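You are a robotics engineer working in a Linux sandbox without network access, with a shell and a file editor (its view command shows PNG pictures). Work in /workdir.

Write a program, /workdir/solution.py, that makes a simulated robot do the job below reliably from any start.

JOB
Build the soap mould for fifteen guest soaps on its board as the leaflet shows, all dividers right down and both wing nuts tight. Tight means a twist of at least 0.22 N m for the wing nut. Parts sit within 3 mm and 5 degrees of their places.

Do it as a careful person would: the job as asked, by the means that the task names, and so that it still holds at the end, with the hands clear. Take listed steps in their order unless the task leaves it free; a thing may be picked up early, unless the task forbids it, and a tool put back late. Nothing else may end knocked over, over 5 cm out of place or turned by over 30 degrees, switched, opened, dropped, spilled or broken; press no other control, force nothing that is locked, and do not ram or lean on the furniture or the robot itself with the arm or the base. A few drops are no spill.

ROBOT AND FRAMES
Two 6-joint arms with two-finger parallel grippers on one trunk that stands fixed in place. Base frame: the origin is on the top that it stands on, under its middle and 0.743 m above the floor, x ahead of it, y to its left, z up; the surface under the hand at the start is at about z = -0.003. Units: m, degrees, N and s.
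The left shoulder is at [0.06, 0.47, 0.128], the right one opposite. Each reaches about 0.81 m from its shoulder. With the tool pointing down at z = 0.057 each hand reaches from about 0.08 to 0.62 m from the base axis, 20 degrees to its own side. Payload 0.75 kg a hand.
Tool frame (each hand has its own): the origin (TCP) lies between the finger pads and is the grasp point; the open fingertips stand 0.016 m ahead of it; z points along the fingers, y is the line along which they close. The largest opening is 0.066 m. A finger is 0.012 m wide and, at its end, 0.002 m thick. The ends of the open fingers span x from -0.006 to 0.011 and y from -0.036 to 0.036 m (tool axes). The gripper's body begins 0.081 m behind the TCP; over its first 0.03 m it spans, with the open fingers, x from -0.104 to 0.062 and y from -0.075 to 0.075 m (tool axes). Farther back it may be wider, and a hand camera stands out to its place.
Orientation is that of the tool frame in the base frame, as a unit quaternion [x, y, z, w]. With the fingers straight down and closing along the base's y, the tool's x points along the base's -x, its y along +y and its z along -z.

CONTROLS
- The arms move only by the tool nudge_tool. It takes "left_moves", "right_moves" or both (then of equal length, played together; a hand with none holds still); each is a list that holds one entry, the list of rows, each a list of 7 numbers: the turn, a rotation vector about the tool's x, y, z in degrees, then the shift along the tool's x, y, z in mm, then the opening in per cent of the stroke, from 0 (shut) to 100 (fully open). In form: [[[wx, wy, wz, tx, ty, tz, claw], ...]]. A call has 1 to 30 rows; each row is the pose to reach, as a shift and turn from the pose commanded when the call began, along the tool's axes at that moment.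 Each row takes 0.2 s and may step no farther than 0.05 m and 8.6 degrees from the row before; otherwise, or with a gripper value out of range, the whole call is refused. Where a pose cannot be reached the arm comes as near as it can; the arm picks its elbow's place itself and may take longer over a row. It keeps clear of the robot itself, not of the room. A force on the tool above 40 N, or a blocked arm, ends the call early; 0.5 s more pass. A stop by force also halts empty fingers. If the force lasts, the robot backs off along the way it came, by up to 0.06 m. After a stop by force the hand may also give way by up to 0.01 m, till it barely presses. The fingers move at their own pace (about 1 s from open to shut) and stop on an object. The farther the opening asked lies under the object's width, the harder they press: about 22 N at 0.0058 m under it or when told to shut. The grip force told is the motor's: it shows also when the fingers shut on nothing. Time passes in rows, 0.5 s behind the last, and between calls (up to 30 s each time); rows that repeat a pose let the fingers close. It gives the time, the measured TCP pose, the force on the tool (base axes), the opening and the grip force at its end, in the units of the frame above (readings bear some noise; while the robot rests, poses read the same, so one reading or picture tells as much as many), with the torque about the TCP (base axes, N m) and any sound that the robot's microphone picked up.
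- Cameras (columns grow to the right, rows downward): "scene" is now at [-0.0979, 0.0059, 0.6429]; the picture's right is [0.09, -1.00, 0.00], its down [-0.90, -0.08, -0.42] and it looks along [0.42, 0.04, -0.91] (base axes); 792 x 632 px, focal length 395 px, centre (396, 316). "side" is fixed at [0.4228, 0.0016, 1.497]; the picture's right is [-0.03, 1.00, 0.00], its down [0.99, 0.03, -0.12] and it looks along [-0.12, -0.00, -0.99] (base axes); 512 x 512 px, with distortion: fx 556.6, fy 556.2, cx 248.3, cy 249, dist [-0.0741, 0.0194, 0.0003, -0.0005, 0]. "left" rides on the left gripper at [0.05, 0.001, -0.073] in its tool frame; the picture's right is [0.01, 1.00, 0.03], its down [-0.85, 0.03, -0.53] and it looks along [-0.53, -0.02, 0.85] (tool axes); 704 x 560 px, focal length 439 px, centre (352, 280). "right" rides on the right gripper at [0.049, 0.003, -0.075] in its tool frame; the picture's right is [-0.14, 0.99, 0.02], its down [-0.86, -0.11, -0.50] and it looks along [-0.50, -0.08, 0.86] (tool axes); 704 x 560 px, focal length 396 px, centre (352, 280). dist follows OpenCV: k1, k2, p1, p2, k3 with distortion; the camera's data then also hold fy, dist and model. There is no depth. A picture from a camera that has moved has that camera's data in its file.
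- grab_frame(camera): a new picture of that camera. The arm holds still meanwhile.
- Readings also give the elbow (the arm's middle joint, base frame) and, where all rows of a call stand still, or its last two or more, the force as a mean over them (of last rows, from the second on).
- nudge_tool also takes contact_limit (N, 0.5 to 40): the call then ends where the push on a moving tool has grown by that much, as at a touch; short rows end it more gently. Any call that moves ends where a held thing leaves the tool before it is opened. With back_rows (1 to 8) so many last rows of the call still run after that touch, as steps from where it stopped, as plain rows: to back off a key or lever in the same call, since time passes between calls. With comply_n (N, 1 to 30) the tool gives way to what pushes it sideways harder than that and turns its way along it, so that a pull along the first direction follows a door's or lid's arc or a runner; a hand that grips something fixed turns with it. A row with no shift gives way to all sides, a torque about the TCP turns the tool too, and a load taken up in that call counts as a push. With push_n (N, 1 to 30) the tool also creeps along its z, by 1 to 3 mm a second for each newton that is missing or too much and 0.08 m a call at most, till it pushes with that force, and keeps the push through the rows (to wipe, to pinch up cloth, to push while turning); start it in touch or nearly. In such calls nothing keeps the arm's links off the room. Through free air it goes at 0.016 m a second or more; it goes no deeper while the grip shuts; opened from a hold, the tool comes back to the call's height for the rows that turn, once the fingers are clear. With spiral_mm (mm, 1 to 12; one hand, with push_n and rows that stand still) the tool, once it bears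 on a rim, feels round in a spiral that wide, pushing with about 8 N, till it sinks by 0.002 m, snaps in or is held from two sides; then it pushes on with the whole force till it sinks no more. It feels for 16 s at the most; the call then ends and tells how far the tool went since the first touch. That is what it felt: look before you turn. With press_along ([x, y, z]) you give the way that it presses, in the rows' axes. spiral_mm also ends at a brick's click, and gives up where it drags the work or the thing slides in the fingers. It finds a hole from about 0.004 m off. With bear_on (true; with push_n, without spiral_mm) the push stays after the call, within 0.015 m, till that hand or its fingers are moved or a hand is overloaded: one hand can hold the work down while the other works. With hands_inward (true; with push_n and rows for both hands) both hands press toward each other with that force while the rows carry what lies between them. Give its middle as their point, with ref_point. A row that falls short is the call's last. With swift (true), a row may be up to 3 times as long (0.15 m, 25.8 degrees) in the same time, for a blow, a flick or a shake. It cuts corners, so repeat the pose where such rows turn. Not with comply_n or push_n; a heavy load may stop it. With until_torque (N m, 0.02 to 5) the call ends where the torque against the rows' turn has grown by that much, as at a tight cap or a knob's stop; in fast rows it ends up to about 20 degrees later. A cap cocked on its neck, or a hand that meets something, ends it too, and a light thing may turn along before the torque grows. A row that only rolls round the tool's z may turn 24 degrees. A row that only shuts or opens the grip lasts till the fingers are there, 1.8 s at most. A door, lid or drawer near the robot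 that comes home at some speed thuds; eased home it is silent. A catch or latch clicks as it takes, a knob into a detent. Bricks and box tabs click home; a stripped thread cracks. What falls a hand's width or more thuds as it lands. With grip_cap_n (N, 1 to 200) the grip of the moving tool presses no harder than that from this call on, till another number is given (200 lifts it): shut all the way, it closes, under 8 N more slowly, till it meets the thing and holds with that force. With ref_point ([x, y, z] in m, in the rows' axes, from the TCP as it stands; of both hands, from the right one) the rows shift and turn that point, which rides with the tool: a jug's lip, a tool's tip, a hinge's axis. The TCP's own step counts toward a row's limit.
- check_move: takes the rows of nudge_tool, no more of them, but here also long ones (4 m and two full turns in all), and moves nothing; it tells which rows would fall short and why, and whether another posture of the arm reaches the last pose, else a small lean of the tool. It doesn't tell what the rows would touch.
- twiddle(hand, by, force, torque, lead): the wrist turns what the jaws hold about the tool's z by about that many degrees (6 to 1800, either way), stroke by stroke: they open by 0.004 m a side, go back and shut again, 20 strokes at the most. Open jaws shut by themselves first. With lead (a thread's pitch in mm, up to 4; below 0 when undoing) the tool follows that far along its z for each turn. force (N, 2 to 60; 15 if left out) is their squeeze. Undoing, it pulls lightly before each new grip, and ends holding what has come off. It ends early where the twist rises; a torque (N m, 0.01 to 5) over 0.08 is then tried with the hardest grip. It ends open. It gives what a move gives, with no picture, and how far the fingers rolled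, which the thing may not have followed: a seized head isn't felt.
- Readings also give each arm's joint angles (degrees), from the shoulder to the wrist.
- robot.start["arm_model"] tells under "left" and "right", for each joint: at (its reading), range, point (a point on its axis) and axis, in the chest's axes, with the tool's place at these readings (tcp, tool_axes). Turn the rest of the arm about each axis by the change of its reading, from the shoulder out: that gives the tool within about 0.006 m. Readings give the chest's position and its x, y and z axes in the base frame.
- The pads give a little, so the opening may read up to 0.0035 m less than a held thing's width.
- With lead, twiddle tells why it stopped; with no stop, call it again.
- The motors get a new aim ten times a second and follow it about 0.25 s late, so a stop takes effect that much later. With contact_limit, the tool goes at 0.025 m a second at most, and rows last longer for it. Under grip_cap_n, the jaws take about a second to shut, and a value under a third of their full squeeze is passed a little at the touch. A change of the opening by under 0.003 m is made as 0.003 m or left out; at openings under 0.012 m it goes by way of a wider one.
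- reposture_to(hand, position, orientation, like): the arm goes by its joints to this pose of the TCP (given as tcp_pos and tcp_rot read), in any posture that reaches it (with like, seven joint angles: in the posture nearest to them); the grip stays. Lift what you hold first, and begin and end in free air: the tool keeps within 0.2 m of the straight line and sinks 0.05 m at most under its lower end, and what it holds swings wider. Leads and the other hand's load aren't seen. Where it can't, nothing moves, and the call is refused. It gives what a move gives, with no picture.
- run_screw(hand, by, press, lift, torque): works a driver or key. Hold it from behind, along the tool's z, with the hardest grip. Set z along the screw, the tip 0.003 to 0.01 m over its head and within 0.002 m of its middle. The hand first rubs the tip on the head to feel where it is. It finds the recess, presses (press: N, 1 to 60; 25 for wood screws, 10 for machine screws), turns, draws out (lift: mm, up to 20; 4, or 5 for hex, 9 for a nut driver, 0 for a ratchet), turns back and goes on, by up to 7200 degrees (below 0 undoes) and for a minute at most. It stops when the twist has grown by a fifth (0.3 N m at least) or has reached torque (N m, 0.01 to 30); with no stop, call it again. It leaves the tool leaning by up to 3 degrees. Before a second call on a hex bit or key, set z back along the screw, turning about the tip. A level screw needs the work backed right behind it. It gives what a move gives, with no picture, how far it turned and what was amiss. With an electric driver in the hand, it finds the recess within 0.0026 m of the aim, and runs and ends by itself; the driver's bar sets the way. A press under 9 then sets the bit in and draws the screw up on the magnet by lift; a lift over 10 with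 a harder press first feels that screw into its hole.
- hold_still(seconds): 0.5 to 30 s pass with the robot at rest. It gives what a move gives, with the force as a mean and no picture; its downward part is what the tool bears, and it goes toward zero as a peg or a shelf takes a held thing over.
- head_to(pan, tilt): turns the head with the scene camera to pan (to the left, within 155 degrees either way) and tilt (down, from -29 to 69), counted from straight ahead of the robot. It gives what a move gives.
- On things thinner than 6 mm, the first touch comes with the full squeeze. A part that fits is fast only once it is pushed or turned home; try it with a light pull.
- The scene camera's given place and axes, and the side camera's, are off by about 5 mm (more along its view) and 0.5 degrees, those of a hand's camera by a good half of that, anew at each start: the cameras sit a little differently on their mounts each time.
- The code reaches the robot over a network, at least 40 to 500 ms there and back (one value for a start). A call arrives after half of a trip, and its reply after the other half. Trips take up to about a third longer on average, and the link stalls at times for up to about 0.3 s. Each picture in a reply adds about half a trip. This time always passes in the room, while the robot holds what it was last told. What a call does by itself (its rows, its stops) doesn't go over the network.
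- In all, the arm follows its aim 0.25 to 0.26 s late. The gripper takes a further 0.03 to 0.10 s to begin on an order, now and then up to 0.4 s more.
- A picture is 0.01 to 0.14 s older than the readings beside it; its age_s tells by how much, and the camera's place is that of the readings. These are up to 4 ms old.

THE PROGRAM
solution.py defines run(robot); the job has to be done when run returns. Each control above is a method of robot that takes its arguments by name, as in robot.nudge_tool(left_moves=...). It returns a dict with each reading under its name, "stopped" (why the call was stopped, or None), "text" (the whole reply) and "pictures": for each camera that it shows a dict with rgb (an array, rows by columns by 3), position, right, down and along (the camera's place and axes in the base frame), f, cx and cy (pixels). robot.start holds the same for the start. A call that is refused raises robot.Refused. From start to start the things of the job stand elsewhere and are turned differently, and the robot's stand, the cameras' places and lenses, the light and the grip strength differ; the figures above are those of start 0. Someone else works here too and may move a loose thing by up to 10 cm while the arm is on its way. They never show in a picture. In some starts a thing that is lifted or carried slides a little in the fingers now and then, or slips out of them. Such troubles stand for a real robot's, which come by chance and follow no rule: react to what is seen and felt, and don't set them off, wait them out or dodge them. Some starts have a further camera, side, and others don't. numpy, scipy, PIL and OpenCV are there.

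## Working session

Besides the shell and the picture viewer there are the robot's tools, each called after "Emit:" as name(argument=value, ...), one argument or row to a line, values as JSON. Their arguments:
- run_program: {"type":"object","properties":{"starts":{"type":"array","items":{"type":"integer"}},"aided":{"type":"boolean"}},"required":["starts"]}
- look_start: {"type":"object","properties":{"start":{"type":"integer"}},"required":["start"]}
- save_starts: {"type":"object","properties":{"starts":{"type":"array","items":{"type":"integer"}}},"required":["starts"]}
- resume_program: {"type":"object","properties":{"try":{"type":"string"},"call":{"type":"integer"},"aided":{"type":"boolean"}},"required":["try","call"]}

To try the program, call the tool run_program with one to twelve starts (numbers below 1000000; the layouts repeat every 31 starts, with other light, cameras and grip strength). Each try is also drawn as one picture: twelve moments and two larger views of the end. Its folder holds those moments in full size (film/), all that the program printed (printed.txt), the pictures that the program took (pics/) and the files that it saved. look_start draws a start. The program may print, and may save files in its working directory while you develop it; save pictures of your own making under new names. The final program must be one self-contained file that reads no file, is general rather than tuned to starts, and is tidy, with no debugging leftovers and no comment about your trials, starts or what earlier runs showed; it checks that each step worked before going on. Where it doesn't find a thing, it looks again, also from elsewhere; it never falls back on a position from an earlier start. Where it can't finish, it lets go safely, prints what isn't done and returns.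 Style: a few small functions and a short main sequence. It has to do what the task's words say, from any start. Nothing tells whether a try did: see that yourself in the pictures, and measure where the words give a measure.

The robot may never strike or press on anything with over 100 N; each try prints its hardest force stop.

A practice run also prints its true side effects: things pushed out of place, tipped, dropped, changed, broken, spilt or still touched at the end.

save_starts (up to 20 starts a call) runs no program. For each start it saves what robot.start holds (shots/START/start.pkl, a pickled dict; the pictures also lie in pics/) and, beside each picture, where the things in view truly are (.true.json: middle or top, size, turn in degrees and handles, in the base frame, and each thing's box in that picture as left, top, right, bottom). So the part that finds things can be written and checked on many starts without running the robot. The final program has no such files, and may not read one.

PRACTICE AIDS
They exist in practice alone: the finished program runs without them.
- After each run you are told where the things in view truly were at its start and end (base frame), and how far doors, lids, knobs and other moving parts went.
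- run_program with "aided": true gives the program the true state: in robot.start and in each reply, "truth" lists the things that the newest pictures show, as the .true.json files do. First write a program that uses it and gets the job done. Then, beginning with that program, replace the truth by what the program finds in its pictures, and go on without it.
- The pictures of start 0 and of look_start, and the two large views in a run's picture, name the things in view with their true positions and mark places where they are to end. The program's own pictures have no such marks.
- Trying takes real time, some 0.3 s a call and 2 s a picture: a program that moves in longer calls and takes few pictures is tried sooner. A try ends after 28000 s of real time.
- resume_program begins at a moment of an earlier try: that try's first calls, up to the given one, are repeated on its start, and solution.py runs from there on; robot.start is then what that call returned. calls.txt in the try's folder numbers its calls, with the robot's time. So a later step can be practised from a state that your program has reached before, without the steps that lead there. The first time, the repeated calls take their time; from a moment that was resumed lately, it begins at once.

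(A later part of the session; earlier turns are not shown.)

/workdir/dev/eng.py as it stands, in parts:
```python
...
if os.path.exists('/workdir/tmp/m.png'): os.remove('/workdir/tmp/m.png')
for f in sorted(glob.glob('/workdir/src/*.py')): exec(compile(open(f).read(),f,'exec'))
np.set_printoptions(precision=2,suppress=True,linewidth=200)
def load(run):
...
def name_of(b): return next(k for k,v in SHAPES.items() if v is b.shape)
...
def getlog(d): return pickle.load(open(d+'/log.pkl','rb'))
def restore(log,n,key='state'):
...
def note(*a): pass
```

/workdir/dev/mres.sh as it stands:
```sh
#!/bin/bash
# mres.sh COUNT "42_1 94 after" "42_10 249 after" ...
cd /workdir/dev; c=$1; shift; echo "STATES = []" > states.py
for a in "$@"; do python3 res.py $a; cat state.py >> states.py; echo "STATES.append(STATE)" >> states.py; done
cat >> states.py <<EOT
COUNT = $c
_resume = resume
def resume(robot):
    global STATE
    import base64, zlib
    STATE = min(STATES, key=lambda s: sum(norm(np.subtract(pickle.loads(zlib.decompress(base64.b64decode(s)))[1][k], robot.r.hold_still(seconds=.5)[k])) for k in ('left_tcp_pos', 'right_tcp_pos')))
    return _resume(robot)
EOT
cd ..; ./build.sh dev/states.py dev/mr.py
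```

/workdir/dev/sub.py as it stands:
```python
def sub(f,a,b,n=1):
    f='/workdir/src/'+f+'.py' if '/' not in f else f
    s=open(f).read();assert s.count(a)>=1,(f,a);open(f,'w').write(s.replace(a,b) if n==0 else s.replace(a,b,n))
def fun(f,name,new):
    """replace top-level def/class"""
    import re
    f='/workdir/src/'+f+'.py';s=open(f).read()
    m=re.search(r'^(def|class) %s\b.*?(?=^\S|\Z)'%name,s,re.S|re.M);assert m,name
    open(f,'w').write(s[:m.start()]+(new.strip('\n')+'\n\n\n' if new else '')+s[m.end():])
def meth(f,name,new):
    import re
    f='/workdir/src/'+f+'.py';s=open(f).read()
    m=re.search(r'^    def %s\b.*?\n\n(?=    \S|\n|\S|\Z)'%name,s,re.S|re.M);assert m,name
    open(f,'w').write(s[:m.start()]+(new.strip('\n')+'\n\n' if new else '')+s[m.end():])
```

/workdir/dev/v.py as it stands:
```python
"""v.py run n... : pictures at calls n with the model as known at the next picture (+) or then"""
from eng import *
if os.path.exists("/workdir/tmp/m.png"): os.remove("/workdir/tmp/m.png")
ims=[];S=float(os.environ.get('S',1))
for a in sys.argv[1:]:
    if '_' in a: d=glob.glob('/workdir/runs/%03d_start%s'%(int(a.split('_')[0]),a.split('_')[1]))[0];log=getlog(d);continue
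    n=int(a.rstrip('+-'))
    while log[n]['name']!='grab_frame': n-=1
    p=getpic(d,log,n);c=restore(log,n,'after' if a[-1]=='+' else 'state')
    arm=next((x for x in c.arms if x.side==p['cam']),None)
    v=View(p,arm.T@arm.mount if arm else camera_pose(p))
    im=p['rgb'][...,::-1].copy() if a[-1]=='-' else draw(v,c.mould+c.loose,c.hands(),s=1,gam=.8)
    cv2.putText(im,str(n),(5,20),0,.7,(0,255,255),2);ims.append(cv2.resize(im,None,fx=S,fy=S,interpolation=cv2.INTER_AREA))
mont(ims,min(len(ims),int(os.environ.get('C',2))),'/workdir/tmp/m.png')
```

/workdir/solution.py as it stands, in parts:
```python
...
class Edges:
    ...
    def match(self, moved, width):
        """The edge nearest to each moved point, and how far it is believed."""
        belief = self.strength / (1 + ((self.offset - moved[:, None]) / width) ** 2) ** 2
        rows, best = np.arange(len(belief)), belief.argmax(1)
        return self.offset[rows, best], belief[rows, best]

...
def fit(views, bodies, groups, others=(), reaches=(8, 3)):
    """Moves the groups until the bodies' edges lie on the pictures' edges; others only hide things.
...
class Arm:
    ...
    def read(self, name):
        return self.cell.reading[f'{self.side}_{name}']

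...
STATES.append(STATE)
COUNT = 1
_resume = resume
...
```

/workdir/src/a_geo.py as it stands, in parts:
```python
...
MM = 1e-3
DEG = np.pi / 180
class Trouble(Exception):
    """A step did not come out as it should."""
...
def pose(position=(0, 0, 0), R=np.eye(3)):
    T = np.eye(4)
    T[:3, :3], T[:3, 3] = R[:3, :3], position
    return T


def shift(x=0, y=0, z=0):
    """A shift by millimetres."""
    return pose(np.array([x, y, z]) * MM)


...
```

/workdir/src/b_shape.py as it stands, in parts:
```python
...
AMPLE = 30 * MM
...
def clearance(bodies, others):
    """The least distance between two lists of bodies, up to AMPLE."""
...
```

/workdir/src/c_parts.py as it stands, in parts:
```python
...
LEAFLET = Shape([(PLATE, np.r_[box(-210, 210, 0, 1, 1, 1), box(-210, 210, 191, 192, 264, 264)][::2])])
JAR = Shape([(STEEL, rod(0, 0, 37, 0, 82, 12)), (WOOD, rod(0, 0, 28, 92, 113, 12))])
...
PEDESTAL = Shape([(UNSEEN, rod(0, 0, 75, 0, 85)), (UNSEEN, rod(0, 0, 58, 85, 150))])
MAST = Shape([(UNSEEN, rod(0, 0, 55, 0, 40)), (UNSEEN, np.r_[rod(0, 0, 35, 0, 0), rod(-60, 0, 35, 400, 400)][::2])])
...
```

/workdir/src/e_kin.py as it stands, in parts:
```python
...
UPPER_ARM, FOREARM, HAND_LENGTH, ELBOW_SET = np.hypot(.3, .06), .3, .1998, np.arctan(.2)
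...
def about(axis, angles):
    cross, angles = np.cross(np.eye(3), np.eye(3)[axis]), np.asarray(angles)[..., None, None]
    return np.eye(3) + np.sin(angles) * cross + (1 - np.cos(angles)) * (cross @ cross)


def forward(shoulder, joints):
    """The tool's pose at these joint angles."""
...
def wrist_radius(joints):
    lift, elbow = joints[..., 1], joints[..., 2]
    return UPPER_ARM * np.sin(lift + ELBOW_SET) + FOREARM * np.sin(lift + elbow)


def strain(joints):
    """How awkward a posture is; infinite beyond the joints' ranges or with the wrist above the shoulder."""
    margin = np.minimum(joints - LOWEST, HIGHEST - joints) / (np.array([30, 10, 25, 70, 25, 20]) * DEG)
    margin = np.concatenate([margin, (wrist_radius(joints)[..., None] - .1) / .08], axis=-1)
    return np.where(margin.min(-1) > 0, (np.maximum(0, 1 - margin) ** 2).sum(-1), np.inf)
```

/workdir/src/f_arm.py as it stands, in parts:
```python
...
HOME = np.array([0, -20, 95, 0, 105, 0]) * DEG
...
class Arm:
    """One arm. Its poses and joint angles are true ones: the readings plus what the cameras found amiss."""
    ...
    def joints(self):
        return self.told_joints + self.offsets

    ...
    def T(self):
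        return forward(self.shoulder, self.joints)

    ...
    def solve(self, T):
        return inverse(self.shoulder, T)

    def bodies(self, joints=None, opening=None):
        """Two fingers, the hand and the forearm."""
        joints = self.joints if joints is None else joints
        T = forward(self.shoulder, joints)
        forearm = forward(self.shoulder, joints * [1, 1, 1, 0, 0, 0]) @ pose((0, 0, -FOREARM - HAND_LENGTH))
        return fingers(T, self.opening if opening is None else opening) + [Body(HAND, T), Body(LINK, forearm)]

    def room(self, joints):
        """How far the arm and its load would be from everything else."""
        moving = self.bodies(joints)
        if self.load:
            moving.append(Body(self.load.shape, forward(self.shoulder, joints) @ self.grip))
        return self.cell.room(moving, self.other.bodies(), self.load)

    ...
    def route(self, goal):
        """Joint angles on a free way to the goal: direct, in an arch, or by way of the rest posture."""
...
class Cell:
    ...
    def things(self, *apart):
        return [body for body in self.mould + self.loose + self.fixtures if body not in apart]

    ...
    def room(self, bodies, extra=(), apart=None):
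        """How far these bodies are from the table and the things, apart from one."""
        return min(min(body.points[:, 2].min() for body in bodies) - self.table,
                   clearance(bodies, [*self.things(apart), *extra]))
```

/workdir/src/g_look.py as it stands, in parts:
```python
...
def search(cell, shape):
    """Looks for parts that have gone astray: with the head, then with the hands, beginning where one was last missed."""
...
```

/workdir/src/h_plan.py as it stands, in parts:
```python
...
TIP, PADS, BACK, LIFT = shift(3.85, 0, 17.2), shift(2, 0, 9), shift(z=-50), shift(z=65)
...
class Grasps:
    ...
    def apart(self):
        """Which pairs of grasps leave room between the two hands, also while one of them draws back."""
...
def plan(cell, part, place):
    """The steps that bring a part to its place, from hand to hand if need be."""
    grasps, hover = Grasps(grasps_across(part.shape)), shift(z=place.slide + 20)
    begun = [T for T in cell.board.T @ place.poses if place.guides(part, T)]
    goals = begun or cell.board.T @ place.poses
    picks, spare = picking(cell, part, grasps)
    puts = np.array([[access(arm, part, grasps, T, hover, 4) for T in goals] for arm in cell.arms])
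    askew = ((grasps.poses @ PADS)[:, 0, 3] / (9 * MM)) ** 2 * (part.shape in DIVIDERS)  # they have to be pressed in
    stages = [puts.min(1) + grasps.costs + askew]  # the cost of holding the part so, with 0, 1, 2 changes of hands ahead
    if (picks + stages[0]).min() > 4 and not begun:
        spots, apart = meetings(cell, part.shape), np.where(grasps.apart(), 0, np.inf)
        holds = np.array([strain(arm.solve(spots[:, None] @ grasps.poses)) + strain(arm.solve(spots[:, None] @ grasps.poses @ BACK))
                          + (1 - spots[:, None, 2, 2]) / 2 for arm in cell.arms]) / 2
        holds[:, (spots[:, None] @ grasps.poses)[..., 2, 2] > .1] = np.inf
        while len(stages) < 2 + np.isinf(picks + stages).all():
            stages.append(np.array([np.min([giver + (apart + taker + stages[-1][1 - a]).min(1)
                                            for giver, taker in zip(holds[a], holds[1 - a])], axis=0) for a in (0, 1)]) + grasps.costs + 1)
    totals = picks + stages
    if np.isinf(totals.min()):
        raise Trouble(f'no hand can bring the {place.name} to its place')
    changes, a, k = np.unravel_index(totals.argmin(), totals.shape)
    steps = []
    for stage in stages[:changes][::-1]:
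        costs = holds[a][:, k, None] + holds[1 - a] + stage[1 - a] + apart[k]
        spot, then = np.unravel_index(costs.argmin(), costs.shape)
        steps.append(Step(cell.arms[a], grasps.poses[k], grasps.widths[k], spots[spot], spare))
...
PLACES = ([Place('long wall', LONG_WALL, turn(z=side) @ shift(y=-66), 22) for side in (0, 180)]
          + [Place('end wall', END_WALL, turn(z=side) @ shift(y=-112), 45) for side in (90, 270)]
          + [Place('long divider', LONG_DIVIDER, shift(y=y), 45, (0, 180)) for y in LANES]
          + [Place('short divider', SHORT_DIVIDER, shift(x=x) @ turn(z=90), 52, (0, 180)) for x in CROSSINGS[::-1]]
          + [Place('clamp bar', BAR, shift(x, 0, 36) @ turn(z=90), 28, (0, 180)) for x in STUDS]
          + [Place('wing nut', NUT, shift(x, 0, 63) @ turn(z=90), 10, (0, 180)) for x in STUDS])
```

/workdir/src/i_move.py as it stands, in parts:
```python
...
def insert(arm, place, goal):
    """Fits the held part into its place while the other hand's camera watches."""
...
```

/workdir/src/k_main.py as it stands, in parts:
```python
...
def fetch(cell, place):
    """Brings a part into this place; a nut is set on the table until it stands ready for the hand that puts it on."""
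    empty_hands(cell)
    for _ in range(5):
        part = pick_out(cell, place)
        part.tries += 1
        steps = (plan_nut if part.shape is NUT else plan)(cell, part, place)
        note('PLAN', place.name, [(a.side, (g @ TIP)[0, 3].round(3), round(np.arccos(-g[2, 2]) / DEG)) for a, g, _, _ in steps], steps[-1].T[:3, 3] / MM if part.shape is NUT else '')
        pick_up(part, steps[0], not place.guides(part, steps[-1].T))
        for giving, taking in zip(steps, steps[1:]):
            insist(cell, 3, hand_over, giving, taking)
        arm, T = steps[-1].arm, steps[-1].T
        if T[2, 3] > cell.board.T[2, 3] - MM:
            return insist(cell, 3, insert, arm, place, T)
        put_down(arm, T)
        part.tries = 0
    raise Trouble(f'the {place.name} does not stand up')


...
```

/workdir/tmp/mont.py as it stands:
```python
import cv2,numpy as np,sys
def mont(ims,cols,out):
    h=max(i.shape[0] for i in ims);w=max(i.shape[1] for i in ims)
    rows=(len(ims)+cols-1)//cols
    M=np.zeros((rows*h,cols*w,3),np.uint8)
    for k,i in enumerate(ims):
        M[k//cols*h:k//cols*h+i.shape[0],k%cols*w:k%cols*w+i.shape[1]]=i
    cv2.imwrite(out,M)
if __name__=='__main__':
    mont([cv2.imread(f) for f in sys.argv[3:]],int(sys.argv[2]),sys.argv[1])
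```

```bash
cd /workdir; tail -4 runs/043_start1/notes.txt | cut -c1-200; sed -i 's/for a, g, _, _ in steps\]/for a, g, *_ in steps], steps[0].spare/' src/k_main.py; dev/mres.sh 1 "42_1 94 after" "42_10 249 after" "42_25 175 after"; sed -i 's/^COUNT = 1/COUNT = 2/' solution.py
```

```text
                                                                                                       ^^^^^^^^^^
ValueError: too many values to unpack (expected 4)

97: wall 17 cpu 8 clock 361.6
1854 solution.py
```

Emit:
resume_program(
  try="042_start1",
  call=94,
)

```text
start 1: the program ran to its end; ended at 669 s after 145 calls; force stops 0; side effects: none; picture: runs/046_start1/film.png
truly, at the start (base frame, m): long wall middle [0.363, 0.206, 0.022], turned -9.0 degrees; end wall middle [0.431, 0.107, 0.022], turned 129.0 degrees; long wall middle [0.336, 0.272, 0.022], turned -176.0 degrees; end wall middle [0.484, -0.03, 0.022], turned -99.0 degrees; long divider middle [0.314, -0.236, 0.03], turned -2.0 degrees; long divider middle [0.312, -0.272, 0.03], turned -2.0 degrees; short divider middle [0.311, -0.308, 0.03], turned -2.0 degrees; short divider middle [0.31, -0.344, 0.03], turned -2.0 degrees; short divider middle [0.309, -0.38, 0.03], turned -2.0 degrees; short divider middle [0.308, -0.416, 0.03], turned -2.0 degrees; clamp bar middle [0.499, 0.406, 0.01], turned 80.0 degrees; clamp bar middle [0.273, 0.462, 0.01], turned -30.0 degrees; wing nut middle [0.193, 0.125, 0.006], turned 89.0 degrees; wing nut middle [0.052, 0.26, 0.006], turned 64.0 degrees; leaflet middle [0.643, -0.032, 0.132], turned -91.0 degrees; cornflower jar middle [0.652, -0.413, 0.056], turned -31.0 degrees
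truly, at the end (base frame, m): long wall middle [0.362, -0.012, 0.038], turned 88.0 degrees; end wall middle [0.431, 0.107, 0.022], turned 129.0 degrees; long wall middle [0.23, -0.008, 0.038], turned -92.0 degrees; end wall middle [0.484, -0.03, 0.022], turned -99.0 degrees; long divider middle [0.314, -0.236, 0.03], turned -2.0 degrees; long divider middle [0.312, -0.272, 0.03], turned -2.0 degrees; short divider middle [0.311, -0.308, 0.03], turned -2.0 degrees; short divider middle [0.31, -0.344, 0.03], turned -2.0 degrees; short divider middle [0.309, -0.38, 0.03], turned -2.0 degrees; short divider middle [0.308, -0.416, 0.03], turned -2.0 degrees; clamp bar middle [0.499, 0.406, 0.01], turned 80.0 degrees; clamp bar middle [0.273, 0.462, 0.01], turned -30.0 degrees; wing nut middle [0.193, 0.125, 0.006], turned 89.0 degrees; wing nut middle [0.052, 0.26, 0.006], turned 64.0 degrees; leaflet middle [0.643, -0.032, 0.132], turned -91.0 degrees
```

Emit:
resume_program(
  try="042_start10",
  call=249,
)

```text
start 10: the program ran to its end; ended at 971 s after 115 calls; force stops 0; side effects: none; picture: runs/047_start10/film.png
truly, at the start (base frame, m): long wall middle [0.334, 0.17, 0.02], turned 11.0 degrees; end wall middle [0.497, 0.011, 0.02], turned -86.0 degrees; long wall middle [0.514, 0.262, 0.02], turned -5.0 degrees; end wall middle [0.494, -0.179, 0.02], turned 129.0 degrees; long divider middle [0.376, -0.261, 0.028], turned 4.0 degrees; long divider middle [0.379, -0.297, 0.028], turned 4.0 degrees; short divider middle [0.381, -0.333, 0.028], turned 4.0 degrees; short divider middle [0.384, -0.369, 0.028], turned 4.0 degrees; short divider middle [0.381, -0.403, 0.028], turned 4.0 degrees; short divider middle [0.389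, -0.441, 0.028], turned 4.0 degrees; clamp bar middle [0.325, 0.458, 0.008], turned 98.0 degrees; clamp bar middle [0.364, 0.366, 0.008], turned -75.0 degrees; wing nut middle [0.09, 0.272, 0.005], turned -72.0 degrees; wing nut middle [0.331, 0.226, 0.005], turned 69.0 degrees; leaflet middle [0.641, -0.075, 0.131], turned -84.0 degrees
truly, at the end (base frame, m): long wall middle [0.402, -0.034, 0.036], turned -86.0 degrees; end wall middle [0.343, -0.15, 0.036], turned -176.0 degrees; long wall middle [0.27, -0.043, 0.036], turned 94.0 degrees; end wall middle [0.328, 0.073, 0.036], turned 4.0 degrees; long divider middle [0.376, -0.261, 0.028], turned 4.0 degrees; long divider middle [0.379, -0.297, 0.028], turned 4.0 degrees; short divider middle [0.381, -0.333, 0.028], turned 4.0 degrees; short divider middle [0.384, -0.369, 0.028], turned 4.0 degrees; short divider middle [0.381, -0.403, 0.028], turned 4.0 degrees; short divider middle [0.389, -0.441, 0.028], turned 4.0 degrees; clamp bar middle [0.325, 0.458, 0.008], turned 98.0 degrees; clamp bar middle [0.364, 0.366, 0.008], turned -75.0 degrees; wing nut middle [0.09, 0.272, 0.005], turned -72.0 degrees; wing nut middle [0.33, 0.232, 0.004], turned 65.0 degrees; leaflet middle [0.647, -0.076, 0.131], turned -85.0 degrees
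```

Emit:
resume_program(
  try="042_start25",
  call=175,
)

```text
start 25: the program ran to its end; ended at 944 s after 135 calls; force stops 0; side effects: none; picture: runs/048_start25/film.png
truly, at the start (base frame, m): long wall middle [0.382, 0.203, 0.015], turned -1.0 degrees; end wall middle [0.5, 0.102, 0.015], turned 82.0 degrees; long wall middle [0.361, 0.252, 0.015], turned -4.0 degrees; end wall middle [0.446, -0.17, 0.015], turned -60.0 degrees; long divider middle [0.313, -0.238, 0.022], turned -2.0 degrees; long divider middle [0.312, -0.274, 0.022], turned -2.0 degrees; short divider middle [0.311, -0.31, 0.022], turned -2.0 degrees; short divider middle [0.31, -0.346, 0.022], turned -2.0 degrees; short divider middle [0.309, -0.382, 0.022], turned -2.0 degrees; short divider middle [0.308, -0.418, 0.022], turned -2.0 degrees; clamp bar middle [0.376, 0.307, 0.003], turned -104.0 degrees; clamp bar middle [0.346, 0.435, 0.003], turned 97.0 degrees; wing nut middle [0.235, 0.335, -0.001], turned -75.0 degrees; wing nut middle [0.441, 0.354, -0.001], turned 22.0 degrees; leaflet middle [0.627, -0.139, 0.125], turned -90.0 degrees
truly, at the end (base frame, m): long wall middle [0.227, -0.01, 0.031], turned 89.0 degrees; end wall middle [0.296, 0.1, 0.031], turned -1.0 degrees; long wall middle [0.359, -0.014, 0.031], turned -92.0 degrees; end wall middle [0.446, -0.17, 0.015], turned -60.0 degrees; long divider middle [0.313, -0.238, 0.022], turned -2.0 degrees; long divider middle [0.312, -0.274, 0.022], turned -2.0 degrees; short divider middle [0.311, -0.31, 0.022], turned -2.0 degrees; short divider middle [0.31, -0.346, 0.022], turned -2.0 degrees; short divider middle [0.309, -0.382, 0.022], turned -2.0 degrees; short divider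 middle [0.308, -0.418, 0.022], turned -2.0 degrees; clamp bar middle [0.376, 0.307, 0.003], turned -104.0 degrees; clamp bar middle [0.346, 0.435, 0.003], turned 97.0 degrees; wing nut middle [0.235, 0.335, -0.001], turned -75.0 degrees; wing nut middle [0.441, 0.354, -0.001], turned 22.0 degrees; leaflet middle [0.627, -0.139, 0.125], turned -90.0 degrees
```

```bash
cd /workdir; rm -rf src_dev; cp -r src src_dev; grep -n -E "note\(|\.dbg|push_home\.L|plan\.cost|%\.1f|fmt\(|sh\(" src/*.py | cut -c1-170; python3 - <<'EOF'
import glob,pickle,re,collections
c=collections.Counter()
for d in glob.glob('/workdir/runs/040_*'):
    for e in pickle.load(open(d+'/log.pkl','rb')):
        for l in e['r'].get('text','').splitlines():
            if re.search('sound|heard|microph|crack|thud|click',l): c[re.sub(r'[\d.]+','#',l)[:100]]+=1
print(c.most_common(10))
EOF
```

```text
src/g_look.py:68:        if len(ways) > 1 and cell.setbacks or share < .75: note('find', share, body and body.middle / MM, body and body.T[:3, 2])
src/g_look.py:175:    best_fit.dbg = []
src/g_look.py:180:        best_fit.dbg.append((share, count, trial.T))
src/g_look.py:183:    if max(o[0] for o in best_fit.dbg) < least + .15: note('best_fit', max(o[0] for o in best_fit.dbg), least)
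src/g_look.py:276:        note('LETDOWN', part.middle / MM)
src/h_plan.py:126:    plan.cost = totals.min()
src/i_move.py:29:        raise Trouble('the fingers did not close on the part %.1f' % arm.opening)
src/i_move.py:90:    g = sh(gap(np.eye(4), inv(arm.T @ PADS) @ T @ inv(part.T) @ arm.T @ PADS)); regrip.dbg = share, g
src/i_move.py:91:    if abs(g).max() > 5 or share < .6: note('regrip', [o[0] for o in outcomes], g)
src/i_move.py:122:    gauge.dbg = fit(views, [part] + cell.mould, groups, hands, (10, 5, 2))[0]
src/i_move.py:167:        if e[:, 2].max() > -2: push_home.L.append('no' if swing else 'NO' + fmt([e[0, 0], e[:, 1], e[:, 2]]))
src/i_move.py:192:        push_home.L.append('%.0f/%.0f' % (height, arm.read('force')[2]) + fmt(ends(part, goal).mean(0)[:2]) * int(height > before - 2))
src/i_move.py:212:    note('LEFT', *push_home.L, share, ends(part, goal)[:, 2])
src/i_move.py:225:    push_home.L = []
src/j_nuts.py:47:    best_move.dbg = least
src/j_nuts.py:133:    if len(idle) in (1, 37) or max(felt) > .2: note('stroke', len(idle) // 4 + 1, np.median(idle), arm.opening, (inv(T) @ arm.T)[:3, 3] / MM + [0, 0, TH
src/k_main.py:24:            note('TROUBLE', action.__name__, attempt, str(trouble)[:90])
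src/k_main.py:54:    note('ROOM', move and (move.arm.side, move.T[:3, 3] / MM))
src/k_main.py:67:        note('PLAN', place.name, [(a.side, (g @ TIP)[0, 3].round(3), round(np.arccos(-g[2, 2]) / DEG)) for a, g, *_ in steps], steps[0].spare, steps[-1].
src/k_main.py:93:        cell.picture('scene'); note('DONE', place.name)
[]
```

```bash
cd /workdir; cat > mkfinal.py <<'EOF'
import glob, re
s = '\n'.join(open(f).read().strip('\n') + '\n\n' for f in sorted(glob.glob('/workdir/src/*.py')))
s = s.replace("gauge.dbg = fit(views, [part] + cell.mould, groups, hands, (10, 5, 2))[0]", "fit(views, [part] + cell.mould, groups, hands, (10, 5, 2))")
s = s.replace("part %.1f' % arm.opening", "part'")
s = '\n'.join(l for l in s.split('\n') if not re.search(r'\bnote\(|\.dbg|push_home\.L|plan\.cost', l))
s = re.sub(r'\n{4,}', '\n\n\n', s).rstrip('\n') + '\n'
open('/workdir/solution.py', 'w').write(s)
compile(s, 'solution.py', 'exec')
print(s.count('\n'), 'lines; over 130:', [(i + 1, len(l)) for i, l in enumerate(s.split('\n')) if len(l) > 130])
import ast, builtins
t = ast.parse(s)
used = {n.id for n in ast.walk(t) if isinstance(n, ast.Name) and isinstance(n.ctx, ast.Load)} | {n.attr for n in ast.walk(t) if isinstance(n, ast.Attribute) and isinstance(n.ctx, ast.Load)}
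made = {n.id for n in ast.walk(t) if isinstance(n, ast.Name) and isinstance(n.ctx, ast.Store)} | {n.name for n in ast.walk(t) if isinstance(n, (ast.FunctionDef, ast.ClassDef))} | {n.arg for n in ast.walk(t) if isinstance(n, ast.arg)} | {a.asname or a.name for n in ast.walk(t) if isinstance(n, (ast.Import, ast.ImportFrom)) for a in n.names} | {n.attr for n in ast.walk(t) if isinstance(n, ast.Attribute) and isinstance(n.ctx, ast.Store)} | {n.name for n in ast.walk(t) if isinstance(n, ast.ExceptHandler)}
print('unused', made - used)
print('undefined', {n.id for n in ast.walk(t) if isinstance(n, ast.Name)} - made - set(dir(builtins)))
for f in ast.walk(t):
    if isinstance(f, ast.FunctionDef):
        u = {n.id for n in ast.walk(f) if isinstance(n, ast.Name) and isinstance(n.ctx, ast.Load)}
        m = {n.id for n in ast.walk(f) if isinstance(n, ast.Name) and isinstance(n.ctx, ast.Store)} | {n.arg for n in ast.walk(f) if isinstance(n, ast.arg)}
        if m - u - {'_'}: print(f.name, m - u - {'_'})
EOF
python3 mkfinal.py; cat dev/snd.py; python3 - <<'EOF'
import glob,pickle,re,collections
c=collections.Counter()
for d in glob.glob('/workdir/runs/04[02]_*'):
    for e in pickle.load(open(d+'/log.pkl','rb')):
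        if e['name']=='check_move': continue
        for l in e['r'].get('text','').splitlines():
            if not re.match(r'(left_|right_|chest|head|clock)',l): c[d[-12:][:0]+re.sub(r'[-\d.]+','#',l)[:110]]+=1
for k,v in c.most_common(14): print(v,k)
EOF
```

```text
1749 lines; over 130: [(148, 136), (524, 133), (976, 136), (1004, 131), (1005, 135), (1217, 132), (1222, 139), (1341, 131), (1347, 136), (1479, 134), (1485, 136), (1530, 140), (1536, 132), (1695, 131), (1696, 138)]
unused {'__init__', 'TABLE', 'run', '_'}
undefined set()
meetings {'cell'}
from eng import *
import re
from collections import Counter
C=Counter()
for d in sorted(glob.glob('/workdir/runs/'+sys.argv[1]+'*')):
    log=getlog(d)
    for n,e in enumerate(log[1:],1):
        if e['name']!='nudge_tool': continue
        for l in e['r']['text'].splitlines():
            if not re.match('left_|right_|clock|chest|head',l): C[re.sub(r'[\d.,]+','',l)[:90]]+=1
print(C.most_common(8))
7742 left joints allow a turn about the tool's z of: [#, #]
7446 right joints allow a turn about the tool's z of: [#, #]
4960 taken
991 stops so far: #, the hardest at # N
4 stopped in row # (left hand): the held thing left the tool; the commanded pose is now the measured one
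3 stopped in row # (right hand): the held thing left the tool; the commanded pose is now the measured one
2 heard: thud
2 stopped in row # (left hand): the force on the tool passed its limit at # N (the readings are from after the s
1 the left wrist leant on something, up to # N
1 left hand out of reach, approached as far as the arm can: row # (row #: the arm would meet the robot's body; s
```

```bash
cd /workdir; python3 - <<'EOF'
import glob,pickle,re,collections
for d in sorted(glob.glob('/workdir/runs/04[02]_*')+glob.glob('/workdir/runs/03[68]_*')):
    try: log=pickle.load(open(d+'/log.pkl','rb'))
    except: continue
    for n,e in enumerate(log):
        if e['name']=='check_move': continue
        for l in e['r'].get('text','').splitlines():
            if re.search('leant|passed its|heard|out of reach',l): print(d[14:],n,l[:110],[round(x,3) for x in e['r']['left_tcp_pos']])
EOF
awk -F: '$1>1250 && $1<1500' runs/042_start3/notes.txt | cut -c1-110; cd dev; S=.6 C=3 python3 v.py 42_3 1440+ 1456+ 1470+
```

```text
036_start38 1015 left hand out of reach, approached as far as the arm can: row 5 (row 5: the arm would meet the robot's body; s [0.282, 0.391, 0.024]
036_start38 1029 left hand out of reach, approached as far as the arm can: row 5 (row 5: the arm would meet the robot's body; s [0.282, 0.391, 0.023]
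036_start39 802 left hand out of reach, approached as far as the arm can: row 4 (row 4: the arm would meet the robot's body; s [0.091, 0.062, 0.035]
036_start39 830 left hand out of reach, approached as far as the arm can: row 4 (row 4: the arm would meet the robot's body; s [0.09, 0.061, 0.035]
036_start39 832 heard: thud [0.358, 0.349, 0.25]
036_start40 90 stopped in row 4 (left hand): the force on the tool passed its limit at 40 N (the readings are from after the  [0.374, -0.154, 0.085]
036_start40 141 stopped in row 3 (left hand): the force on the tool passed its limit at 40 N (the readings are from after the  [0.374, -0.151, 0.067]
038_start60 697 stopped in row 4 (left hand): the force on the tool passed its limit at 40 N (the readings are from after the  [0.319, 0.059, 0.075]
038_start60 822 left hand out of reach, approached as far as the arm can: row 5 (row 5: joint 5 at its end (1 is at the should [0.32, 0.06, 0.177]
038_start60 844 stopped in row 15 (left hand): the force on the tool passed its limit at 40 N (the readings are from after the [0.127, -0.01, 0.081]
038_start60 849 heard: thud [0.203, 0.042, 0.162]
038_start74 1457 left hand out of reach, approached as far as the arm can: row 6 (row 6: joint 5 at its end (1 is at the should [0.332, 0.126, 0.123]
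040_start102 87 stopped in row 4 (left hand): the force on the tool passed its limit at 40 N (the readings are from after the  [0.374, -0.153, 0.089]
042_start0 175 the left wrist leant on something, up to 5 N [0.367, 0.412, 0.273]
042_start0 1467 left hand out of reach, approached as far as the arm can: row 5 (row 5: the arm would meet the robot's body; s [0.081, 0.339, 0.023]
042_start14 962 heard: thud [0.189, 0.341, 0.127]
042_start3 1457 stopped in row 4 (left hand): the force on the tool passed its limit at 40 N (the readings are from after the  [0.044, 0.274, 0.016]
042_start7 864 heard: thud [0.309, 0.262, 0.121]
1257: DROPPED NUT
1257: TROUBLE fetch 1 dropped
1263: best_fit .79 .75
1375: PLAN wing nut [[left -.00 15]] [120.0 80.0 -.95]
1397: PLAN wing nut [[right .00 0]] [284.9 -115.9 79.0]
1443: LEFT no 0/9 .95 [.00 .02]
1444: DONE wing nut
1450: PLAN wing nut [[left .00 75]] [120.0 160.0 -.95]
1457: STOPPED stopped in row 4 (left hand): the force on the tool passed its limit at 40 N (the readings are f
1457: TROUBLE fetch 1 stopped in row 4 (left hand): the force on the tool passed its limit at 40 N (the readin
1468: PLAN wing nut [[left .00 75]] [120.0 160.0 -.95]
1479: DROPPED NUT
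1479: TROUBLE fetch 2 dropped
1486: best_fit .14 .55
1486: LETDOWN [39.8 268.4 71.0]
1490: find .90 [38.6 313.9 4.7] [.07 -1.00 .00]
```

View /workdir/tmp/m.png

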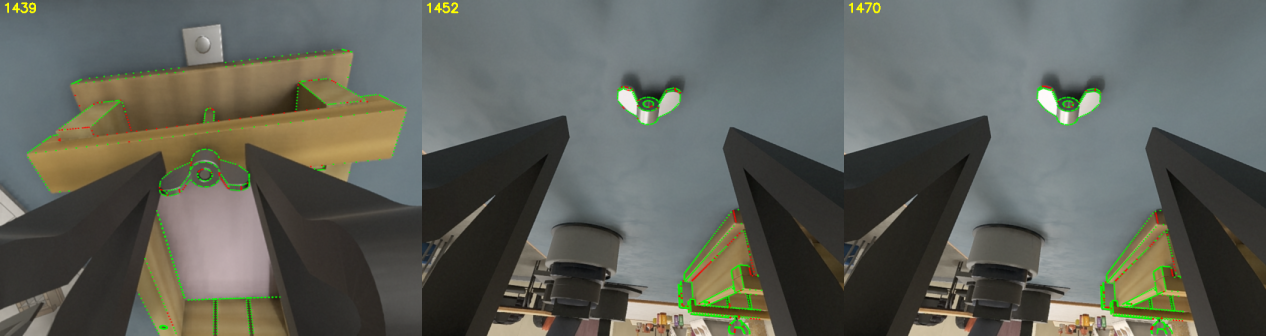

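```bash
cd /workdir; awk -F: '$1>145 && $1<200' runs/042_start0/notes.txt | cut -c1-110; grep -l "leant" runs/*/calls.txt | head; cd dev; cat > t.py <<'EOF'
from eng import *
d='/workdir/runs/042_start0';log=getlog(d)
for n in range(166,178): print(n,log[n]['name'],list(log[n]['kw'])[:1],len(list(log[n]['kw'].values())[0][0]),log[n]['r'].get('left_tcp_pos'),log[n]['r'].get('right_tcp_pos'),log[n]['r'].get('right_force'))
n=175
while log[n]['name']!='grab_frame': n-=1
c=restore(log,n,'after');c.reading=log[174]['r'];L,R=c.arms;part=L.load;L.load=None
print(part.middle,part.T[:3,0])
for j in [L.joints,*L.route(HOME)]:
    b=L.bodies(j);print((j/DEG).round(),[round(clearance([x],[part])/MM) for x in b],[round(clearance([x],R.bodies())/MM) for x in b])
EOF
python3 t.py; python3 - <<'EOF'
import glob,pickle
for d in sorted(glob.glob('/workdir/runs/0[23]?_*')):
    try: log=pickle.load(open(d+'/log.pkl','rb'))
    except: continue
    for n,e in enumerate(log):
        for l in e['r'].get('text','').splitlines():
            if 'leant' in l and e['name']!='none': print(d[14:],n,l[:100])
EOF
```

```text
146: best_fit .04 .60
146: LETDOWN [324.6 204.0 79.2]
149: find .88 [328.5 197.2 9.9] [-.09 -1.00 -.00]
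151: PLAN long wall [[left .01 90] [right -.02 0]] 
166: regrip [.42 .96] [-9.1 -.41 4.0 -.60 -1.8 -.44]
166 grab_frame ['camera'] 1 None None None
167 nudge_tool ['right_moves'] 5 [0.254, -0.072, 0.198] [0.2856, -0.0595, 0.2616] [2.2, 4.2, 8.8]
168 nudge_tool ['right_moves'] 9 [0.254, -0.072, 0.198] [0.284, -0.0578, 0.2373] [14.3, 24.4, 10.7]
169 nudge_tool ['right_moves'] 4 [0.254, -0.072, 0.198] [0.2865, -0.0585, 0.2372] [-8.6, -12.9, -4.4]
170 nudge_tool ['right_moves'] 4 [0.254, -0.072, 0.198] [0.2855, -0.058, 0.2342] [14.0, 21.2, 10.4]
171 nudge_tool ['right_moves'] 3 [0.254, -0.072, 0.198] [0.2845, -0.0576, 0.2304] [13.5, 23.5, 9.6]
172 nudge_tool ['right_moves'] 4 [0.254, -0.072, 0.1978] [0.2849, -0.0578, 0.2299] [7.7, 13.4, 3.1]
173 nudge_tool ['left_moves'] 4 [0.2539, -0.0723, 0.1978] [0.2849, -0.0578, 0.2299] [8.0, 13.2, 2.1]
174 nudge_tool ['left_moves'] 8 [0.2067, -0.0588, 0.1974] [0.2849, -0.0578, 0.2299] [6.4, 12.8, 2.3]
175 nudge_tool ['left_moves'] 30 [0.3672, 0.4119, 0.2734] [0.2868, -0.0601, 0.2308] [-1.2, -2.8, -2.1]
176 nudge_tool ['left_moves'] 11 [0.3075, 0.4591, 0.3108] [0.2868, -0.0601, 0.2308] [-0.9, -3.8, -2.4]
177 nudge_tool ['right_moves'] 18 [0.3075, 0.4591, 0.3107] [0.2192, 0.018, 0.0952] [-3.3, -10.2, -2.0]
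[ 0.27 -0.07  0.22] [-0.68 -0.73  0.01]
[-96.  34.  82.  93.  82. 154.] [21, 21, 30, 30] [30, 30, 30, 30]
[-94.  32.  83.  91.  83. 150.] [14, 16, 30, 30] [30, 14, 30, 30]
[-91.  31.  83.  88.  83. 146.] [8, 14, 30, 30] [19, -5, 30, 30]
[-89.  30.  83.  86.  84. 142.] [5, 16, 30, 30] [12, -4, 17, 30]
[-87.  28.  84.  84.  85. 138.] [1, 17, 27, 30] [14, 4, 8, 30]
[-84.  27.  84.  81.  85. 134.] [-1, 19, 26, 30] [17, 4, 6, 30]
[-82.  25.  84.  79.  86. 130.] [-2, 21, 24, 30] [15, 6, 3, 30]
[-79.  24.  85.  77.  86. 126.] [-2, 24, 22, 30] [13, 21, -2, 30]
[-77.  23.  85.  74.  87. 122.] [1, 30, 21, 30] [14, 30, 3, 30]
[-74.  21.  85.  72.  87. 118.] [4, 30, 14, 30] [27, 30, 0, 28]
[-72.  20.  85.  69.  88. 114.] [6, 30, 9, 30] [30, 30, 0, 30]
[-69.  19.  86.  67.  89. 111.] [16, 30, 12, 30] [30, 30, 1, 30]
[-67.  17.  86.  65.  89. 107.] [30, 30, 16, 30] [30, 30, 7, 30]
[-64.  16.  86.  62.  90. 103.] [30, 30, 20, 30] [30, 30, 10, 30]
[-62.  14.  87.  60.  90.  99.] [30, 30, 30, 30] [30, 30, 16, 30]
[-59.  13.  87.  57.  91.  95.] [30, 30, 30, 30] [30, 30, 30, 30]
[-57.  12.  87.  55.  92.  91.] [30, 30, 30, 30] [30, 30, 30, 30]
[-54.  10.  88.  53.  92.  87.] [30, 30, 30, 30] [30, 30, 30, 30]
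[-52.   9.  88.  50.  93.  83.] [30, 30, 30, 30] [30, 30, 30, 30]
[-49.   8.  88.  48.  93.  79.] [30, 30, 30, 30] [30, 30, 30, 30]
[-47.   6.  89.  45.  94.  75.] [30, 30, 30, 30] [30, 30, 30, 30]
[-45.   5.  89.  43.  94.  71.] [30, 30, 30, 30] [30, 30, 30, 30]
[-42.   3.  89.  41.  95.  67.] [30, 30, 30, 30] [30, 30, 30, 30]
[-40.   2.  90.  38.  96.  63.] [30, 30, 30, 30] [30, 30, 30, 30]
[-37.   1.  90.  36.  96.  59.] [30, 30, 30, 30] [30, 30, 30, 30]
[-35.  -1.  90.  33.  97.  55.] [30, 30, 30, 30] [30, 30, 30, 30]
[-32.  -2.  91.  31.  97.  51.] [30, 30, 30, 30] [30, 30, 30, 30]
[-30.  -3.  91.  29.  98.  47.] [30, 30, 30, 30] [30, 30, 30, 30]
[-27.  -5.  91.  26.  99.  43.] [30, 30, 30, 30] [30, 30, 30, 30]
[-25.  -6.  92.  24.  99.  39.] [30, 30, 30, 30] [30, 30, 30, 30]
[-22.  -8.  92.  22. 100.  36.] [30, 30, 30, 30] [30, 30, 30, 30]
[-20.  -9.  92.  19. 100.  32.] [30, 30, 30, 30] [30, 30, 30, 30]
[-17. -10.  93.  17. 101.  28.] [30, 30, 30, 30] [30, 30, 30, 30]
[-15. -12.  93.  14. 101.  24.] [30, 30, 30, 30] [30, 30, 30, 30]
[-12. -13.  93.  12. 102.  20.] [30, 30, 30, 30] [30, 30, 30, 30]
[-10. -14.  94.  10. 103.  16.] [30, 30, 30, 30] [30, 30, 30, 30]
[ -7. -16.  94.   7. 103.  12.] [30, 30, 30, 30] [30, 30, 30, 30]
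[ -5. -17.  94.   5. 104.   8.] [30, 30, 30, 30] [30, 30, 30, 30]
[ -2. -19.  95.   2. 104.   4.] [30, 30, 30, 30] [30, 30, 30, 30]
[  0. -20.  95.   0. 105.   0.] [30, 30, 30, 30] [30, 30, 30, 30]
```

```bash
cd /workdir; cat > tmp/e6.py <<'EOF'
import sys; sys.path.insert(0,'/workdir/dev')
from sub import *
meth('f_arm','route','''
    def backed(self, joints):
        """These joint angles with the hand drawn back along its fingers, if it can be."""
        choices = self.solve(forward(self.shoulder, joints) @ [shift(z=-90), shift(z=-60), shift(z=-30)])
        return next(iter(choices[np.isfinite(strain(choices))]), joints)

    def detours(self, start, goal):
        """Stations on ways to the goal: direct, in an arch, with the hand drawn back, or by way of the rest posture."""
        raised = np.array([0, -DEG, 0, 0, 0, 0])
        vias = [(start + a * raised, goal + b * raised) for a, b in ((0, 0), (8, 8), (0, 20), (20, 0), (20, 20), (35, 35))]
        vias += [(self.backed(start), goal), (start, self.backed(goal))]
        rest = [np.r_[joints[0], HOME[1:5], joints[5]] for joints in (start, goal)]
        ways = [np.array([start, first, *middle, last, goal]) for middle in ([], rest) for first, last in vias]
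        return [stations for stations in ways if wrist_radius(stations).min() >= .06]

    def route(self, goal):
        """Joint angles on the first free way to the goal, or on the freest."""
        start, best = self.joints, (-np.inf, None)
        for stations in self.detours(start, goal):
            counts = np.ceil(norm(np.diff(stations, axis=0) * [1, 1, 1, .5, .5, .4], axis=1) / (3.5 * DEG)).astype(int)
            path = np.vstack([np.linspace(a, b, count + 1)[1:] for a, b, count in zip(stations, stations[1:], counts)])
            widening = 2 * MM * np.arange(-1, len(path) - 1)
            wanted = np.minimum(self.room(start) + widening, self.room(goal) + widening[::-1]).clip(max=20 * MM)
            least = (wanted - 4 * MM).clip(max=4 * MM)
            freedom = np.min((list(map(self.room, path)) - least) / (wanted - least), initial=1)
            best = max(best, (freedom, path), key=lambda pair: pair[0])
            if freedom >= 1:
                break
        Arm.route.dbg = best[0]
        if best[0] < .5: note('route', self.side, best[0])
        if best[0] <= 0:
            raise Trouble(f'the {self.side} arm has no free way')
        return best[1]
''')
EOF
python3 tmp/e6.py; cd dev; cat > t.py <<'EOF'
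from eng import *
d='/workdir/runs/042_start0';log=getlog(d)
c=restore(log,166,'after');c.reading=log[174]['r'];L,R=c.arms;part=L.load;L.load=None
print(L.offsets/DEG,L.usual_offsets/DEG)
pth=log[176]['drive']['path']+L.usual_offsets
print([round(L.room(j)/MM) for j in pth[:16]]);print([round(L.room(j)/MM) for j in L.route(HOME)[:16]],Arm.route.dbg)
print([(name_of(b),round(clearance(L.bodies(),[b])/MM)) for b in c.things() if clearance(L.bodies(),[b])<AMPLE], L.room(L.joints))
EOF
python3 t.py
```

```text
[-0.83 -0.17  0.37  4.42  0.66 -0.05] [-0.83 -0.17  0.37  4.42  0.66 -0.05]
[-10, -5, -4, 1, -1, -2, -2, 1, 0, 0, 1, 7, 10, 16, 30, 30]
[-10, -5, -4, 1, -1, -2, -2, 1, 0, 0, 1, 7, 10, 16, 30, 30] 1.0
[('LONG_WALL', 21), ('MAST', -30)] -0.030375307315093834
```

```bash
cd /workdir/dev; cat > t.py <<'EOF'
from eng import *
for d in sorted(glob.glob('/workdir/runs/04[02]_*')+glob.glob('/workdir/runs/03[68]_*')):
    try: log=getlog(d)
    except: continue
    c=restore(log,len(log)-1,'end');res=[]
    fx=[b for b in c.fixtures+c.loose if b.shape in (MAST,PEDESTAL,LEAFLET,JAR)]
    for n,e in enumerate(log):
        if e['name']!='nudge_tool': continue
        c.reading=e['r'];a=c.arms['right_moves' in e['kw']];a.offsets=a.usual_offsets;B=a.bodies()
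        if clearance(B,fx)<8*MM: res.append(min((round(clearance(B,[b])/MM),n,name_of(b)) for b in fx))
    out=[]
    for r in sorted(res):
        if all(abs(r[1]-o[1])>40 for o in out): out.append(r)
    if out: print(d[14:],out[:5])
EOF
python3 t.py
```

```text
036_start42 [(4, 196, 'LEAFLET')]
038_start60 [(5, 1280, 'MAST')]
042_start0 [(-30, 174, 'MAST'), (-17, 310, 'MAST'), (-4, 778, 'MAST')]
042_start20 [(5, 831, 'MAST')]
042_start3 [(-31, 365, 'MAST'), (-25, 778, 'MAST'), (5, 1214, 'MAST'), (7, 322, 'LEAFLET')]
042_start7 [(-3, 514, 'MAST')]
```

```bash
cd /workdir/dev; cat > pl.py <<'EOF'
from eng import *
import re
Arm.allowed=lambda s,j:True
for d in sorted(glob.glob('/workdir/runs/04[02]_*')+glob.glob('/workdir/runs/038_*')):
    log=getlog(d);k=0
    for l in open(d+'/notes.txt'):
        m=re.match(r'(\d+): PLAN (\w+ \w+) \[\[.*\] \[.*\]\]',l)
        if not m: continue
        n=int(m[1])
        while log[n]['name']!='grab_frame': n-=1
        c=restore(log,n,'after');c0=restore(log,n)
        part=max(zip(c.loose,c0.loose),key=lambda t:norm(t[0].T-t[1].T))[0]
        pl=[p for p in PLACES if p.shape is part.shape][sum(b.shape is part.shape for b in c.mould)]
        try: st=plan(c,part,pl);print(d[14:],n,m[2],'%.1f'%plan.cost,len(st))
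        except Trouble as t: print(d[14:],n,m[2],'none')
EOF
python3 pl.py > ../tmp/pl0.txt; cd ..; cat > tmp/e7.py <<'EOF'
import sys; sys.path.insert(0,'/workdir/dev')
from sub import *
fun('h_plan','meetings','''
def meetings(cell, shape, grasps):
    """Poses above the board at which a part can change hands, and what it costs each arm to hold it there by each grasp.

    The fingers may not point upward, and the wrist stays in front of the head's mast.
    """
    cube = Rotation.create_group('O').as_matrix()
    turns = np.vstack([cube, about(2, np.pi / 4) @ cube, about(1, np.pi / 4) @ cube])
    spots = np.array([pose((.26, y, .22), R) @ pose(-shape.middle) for y in (-.08, 0, .08) for R in turns])
    tools, tipped = spots[:, None] @ grasps.poses, (1 - spots[:, None, 2, 2]) / 2
    holds = np.array([strain(arm.solve(tools)) + strain(arm.solve(tools @ BACK)) + tipped for arm in cell.arms]) / 2
    holds[:, (tools[..., 2, 2] > .1) | ((tools @ BACK)[..., 0, 3] - HAND_LENGTH * tools[..., 0, 2] < .065)] = np.inf
    return spots, holds
''')
s=open('/workdir/src/h_plan.py').read()
a=s.index("        spots, apart = meetings");b=s.index("    totals = picks + stages")
s=s[:a]+'''        (spots, holds), apart = meetings(cell, part.shape, grasps), np.where(grasps.apart(), 0, np.inf)
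        while len(stages) < 2 + np.isinf(picks + stages).all():
            changing = [[giver + (apart + taker + stages[-1][1 - a]).min(1) for giver, taker in zip(holds[a], holds[1 - a])]
                        for a in (0, 1)]
            stages.append(np.min(changing, axis=1) + grasps.costs + 1)
'''+s[b:]
open('/workdir/src/h_plan.py','w').write(s)
EOF
python3 tmp/e7.py; cd dev; python3 pl.py > ../tmp/pl1.txt; wc -l ../tmp/pl1.txt; diff ../tmp/pl0.txt ../tmp/pl1.txt | grep '^[<>]' | sort -k2,3 | head -40
```

```text
Still running in the background as job /tmp/bash_jobs.1000/9970759415f1 (pid 12704).
```

```bash
cat /tmp/bash_jobs.1000/9970759415f1/std{out,err} | tail -40
```

```text
65 ../tmp/pl1.txt
< 042_start0 151 long wall 6.0 2
> 042_start0 151 long wall 6.2 2
< 042_start0 298 end wall 4.6 3
> 042_start0 298 end wall 4.8 3
< 042_start14 523 clamp bar 3.8 2
> 042_start14 523 clamp bar 4.1 2
< 042_start20 809 clamp bar 4.9 3
> 042_start20 809 clamp bar 5.0 3
< 042_start3 337 end wall 4.2 3
> 042_start3 337 end wall 4.3 3
< 042_start7 249 long wall 5.1 2
> 042_start7 249 long wall 5.3 2
< 042_start7 483 end wall 4.4 3
> 042_start7 483 end wall 4.7 3
< 042_start7 501 end wall 4.4 3
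> 042_start7 501 end wall 4.7 3
```

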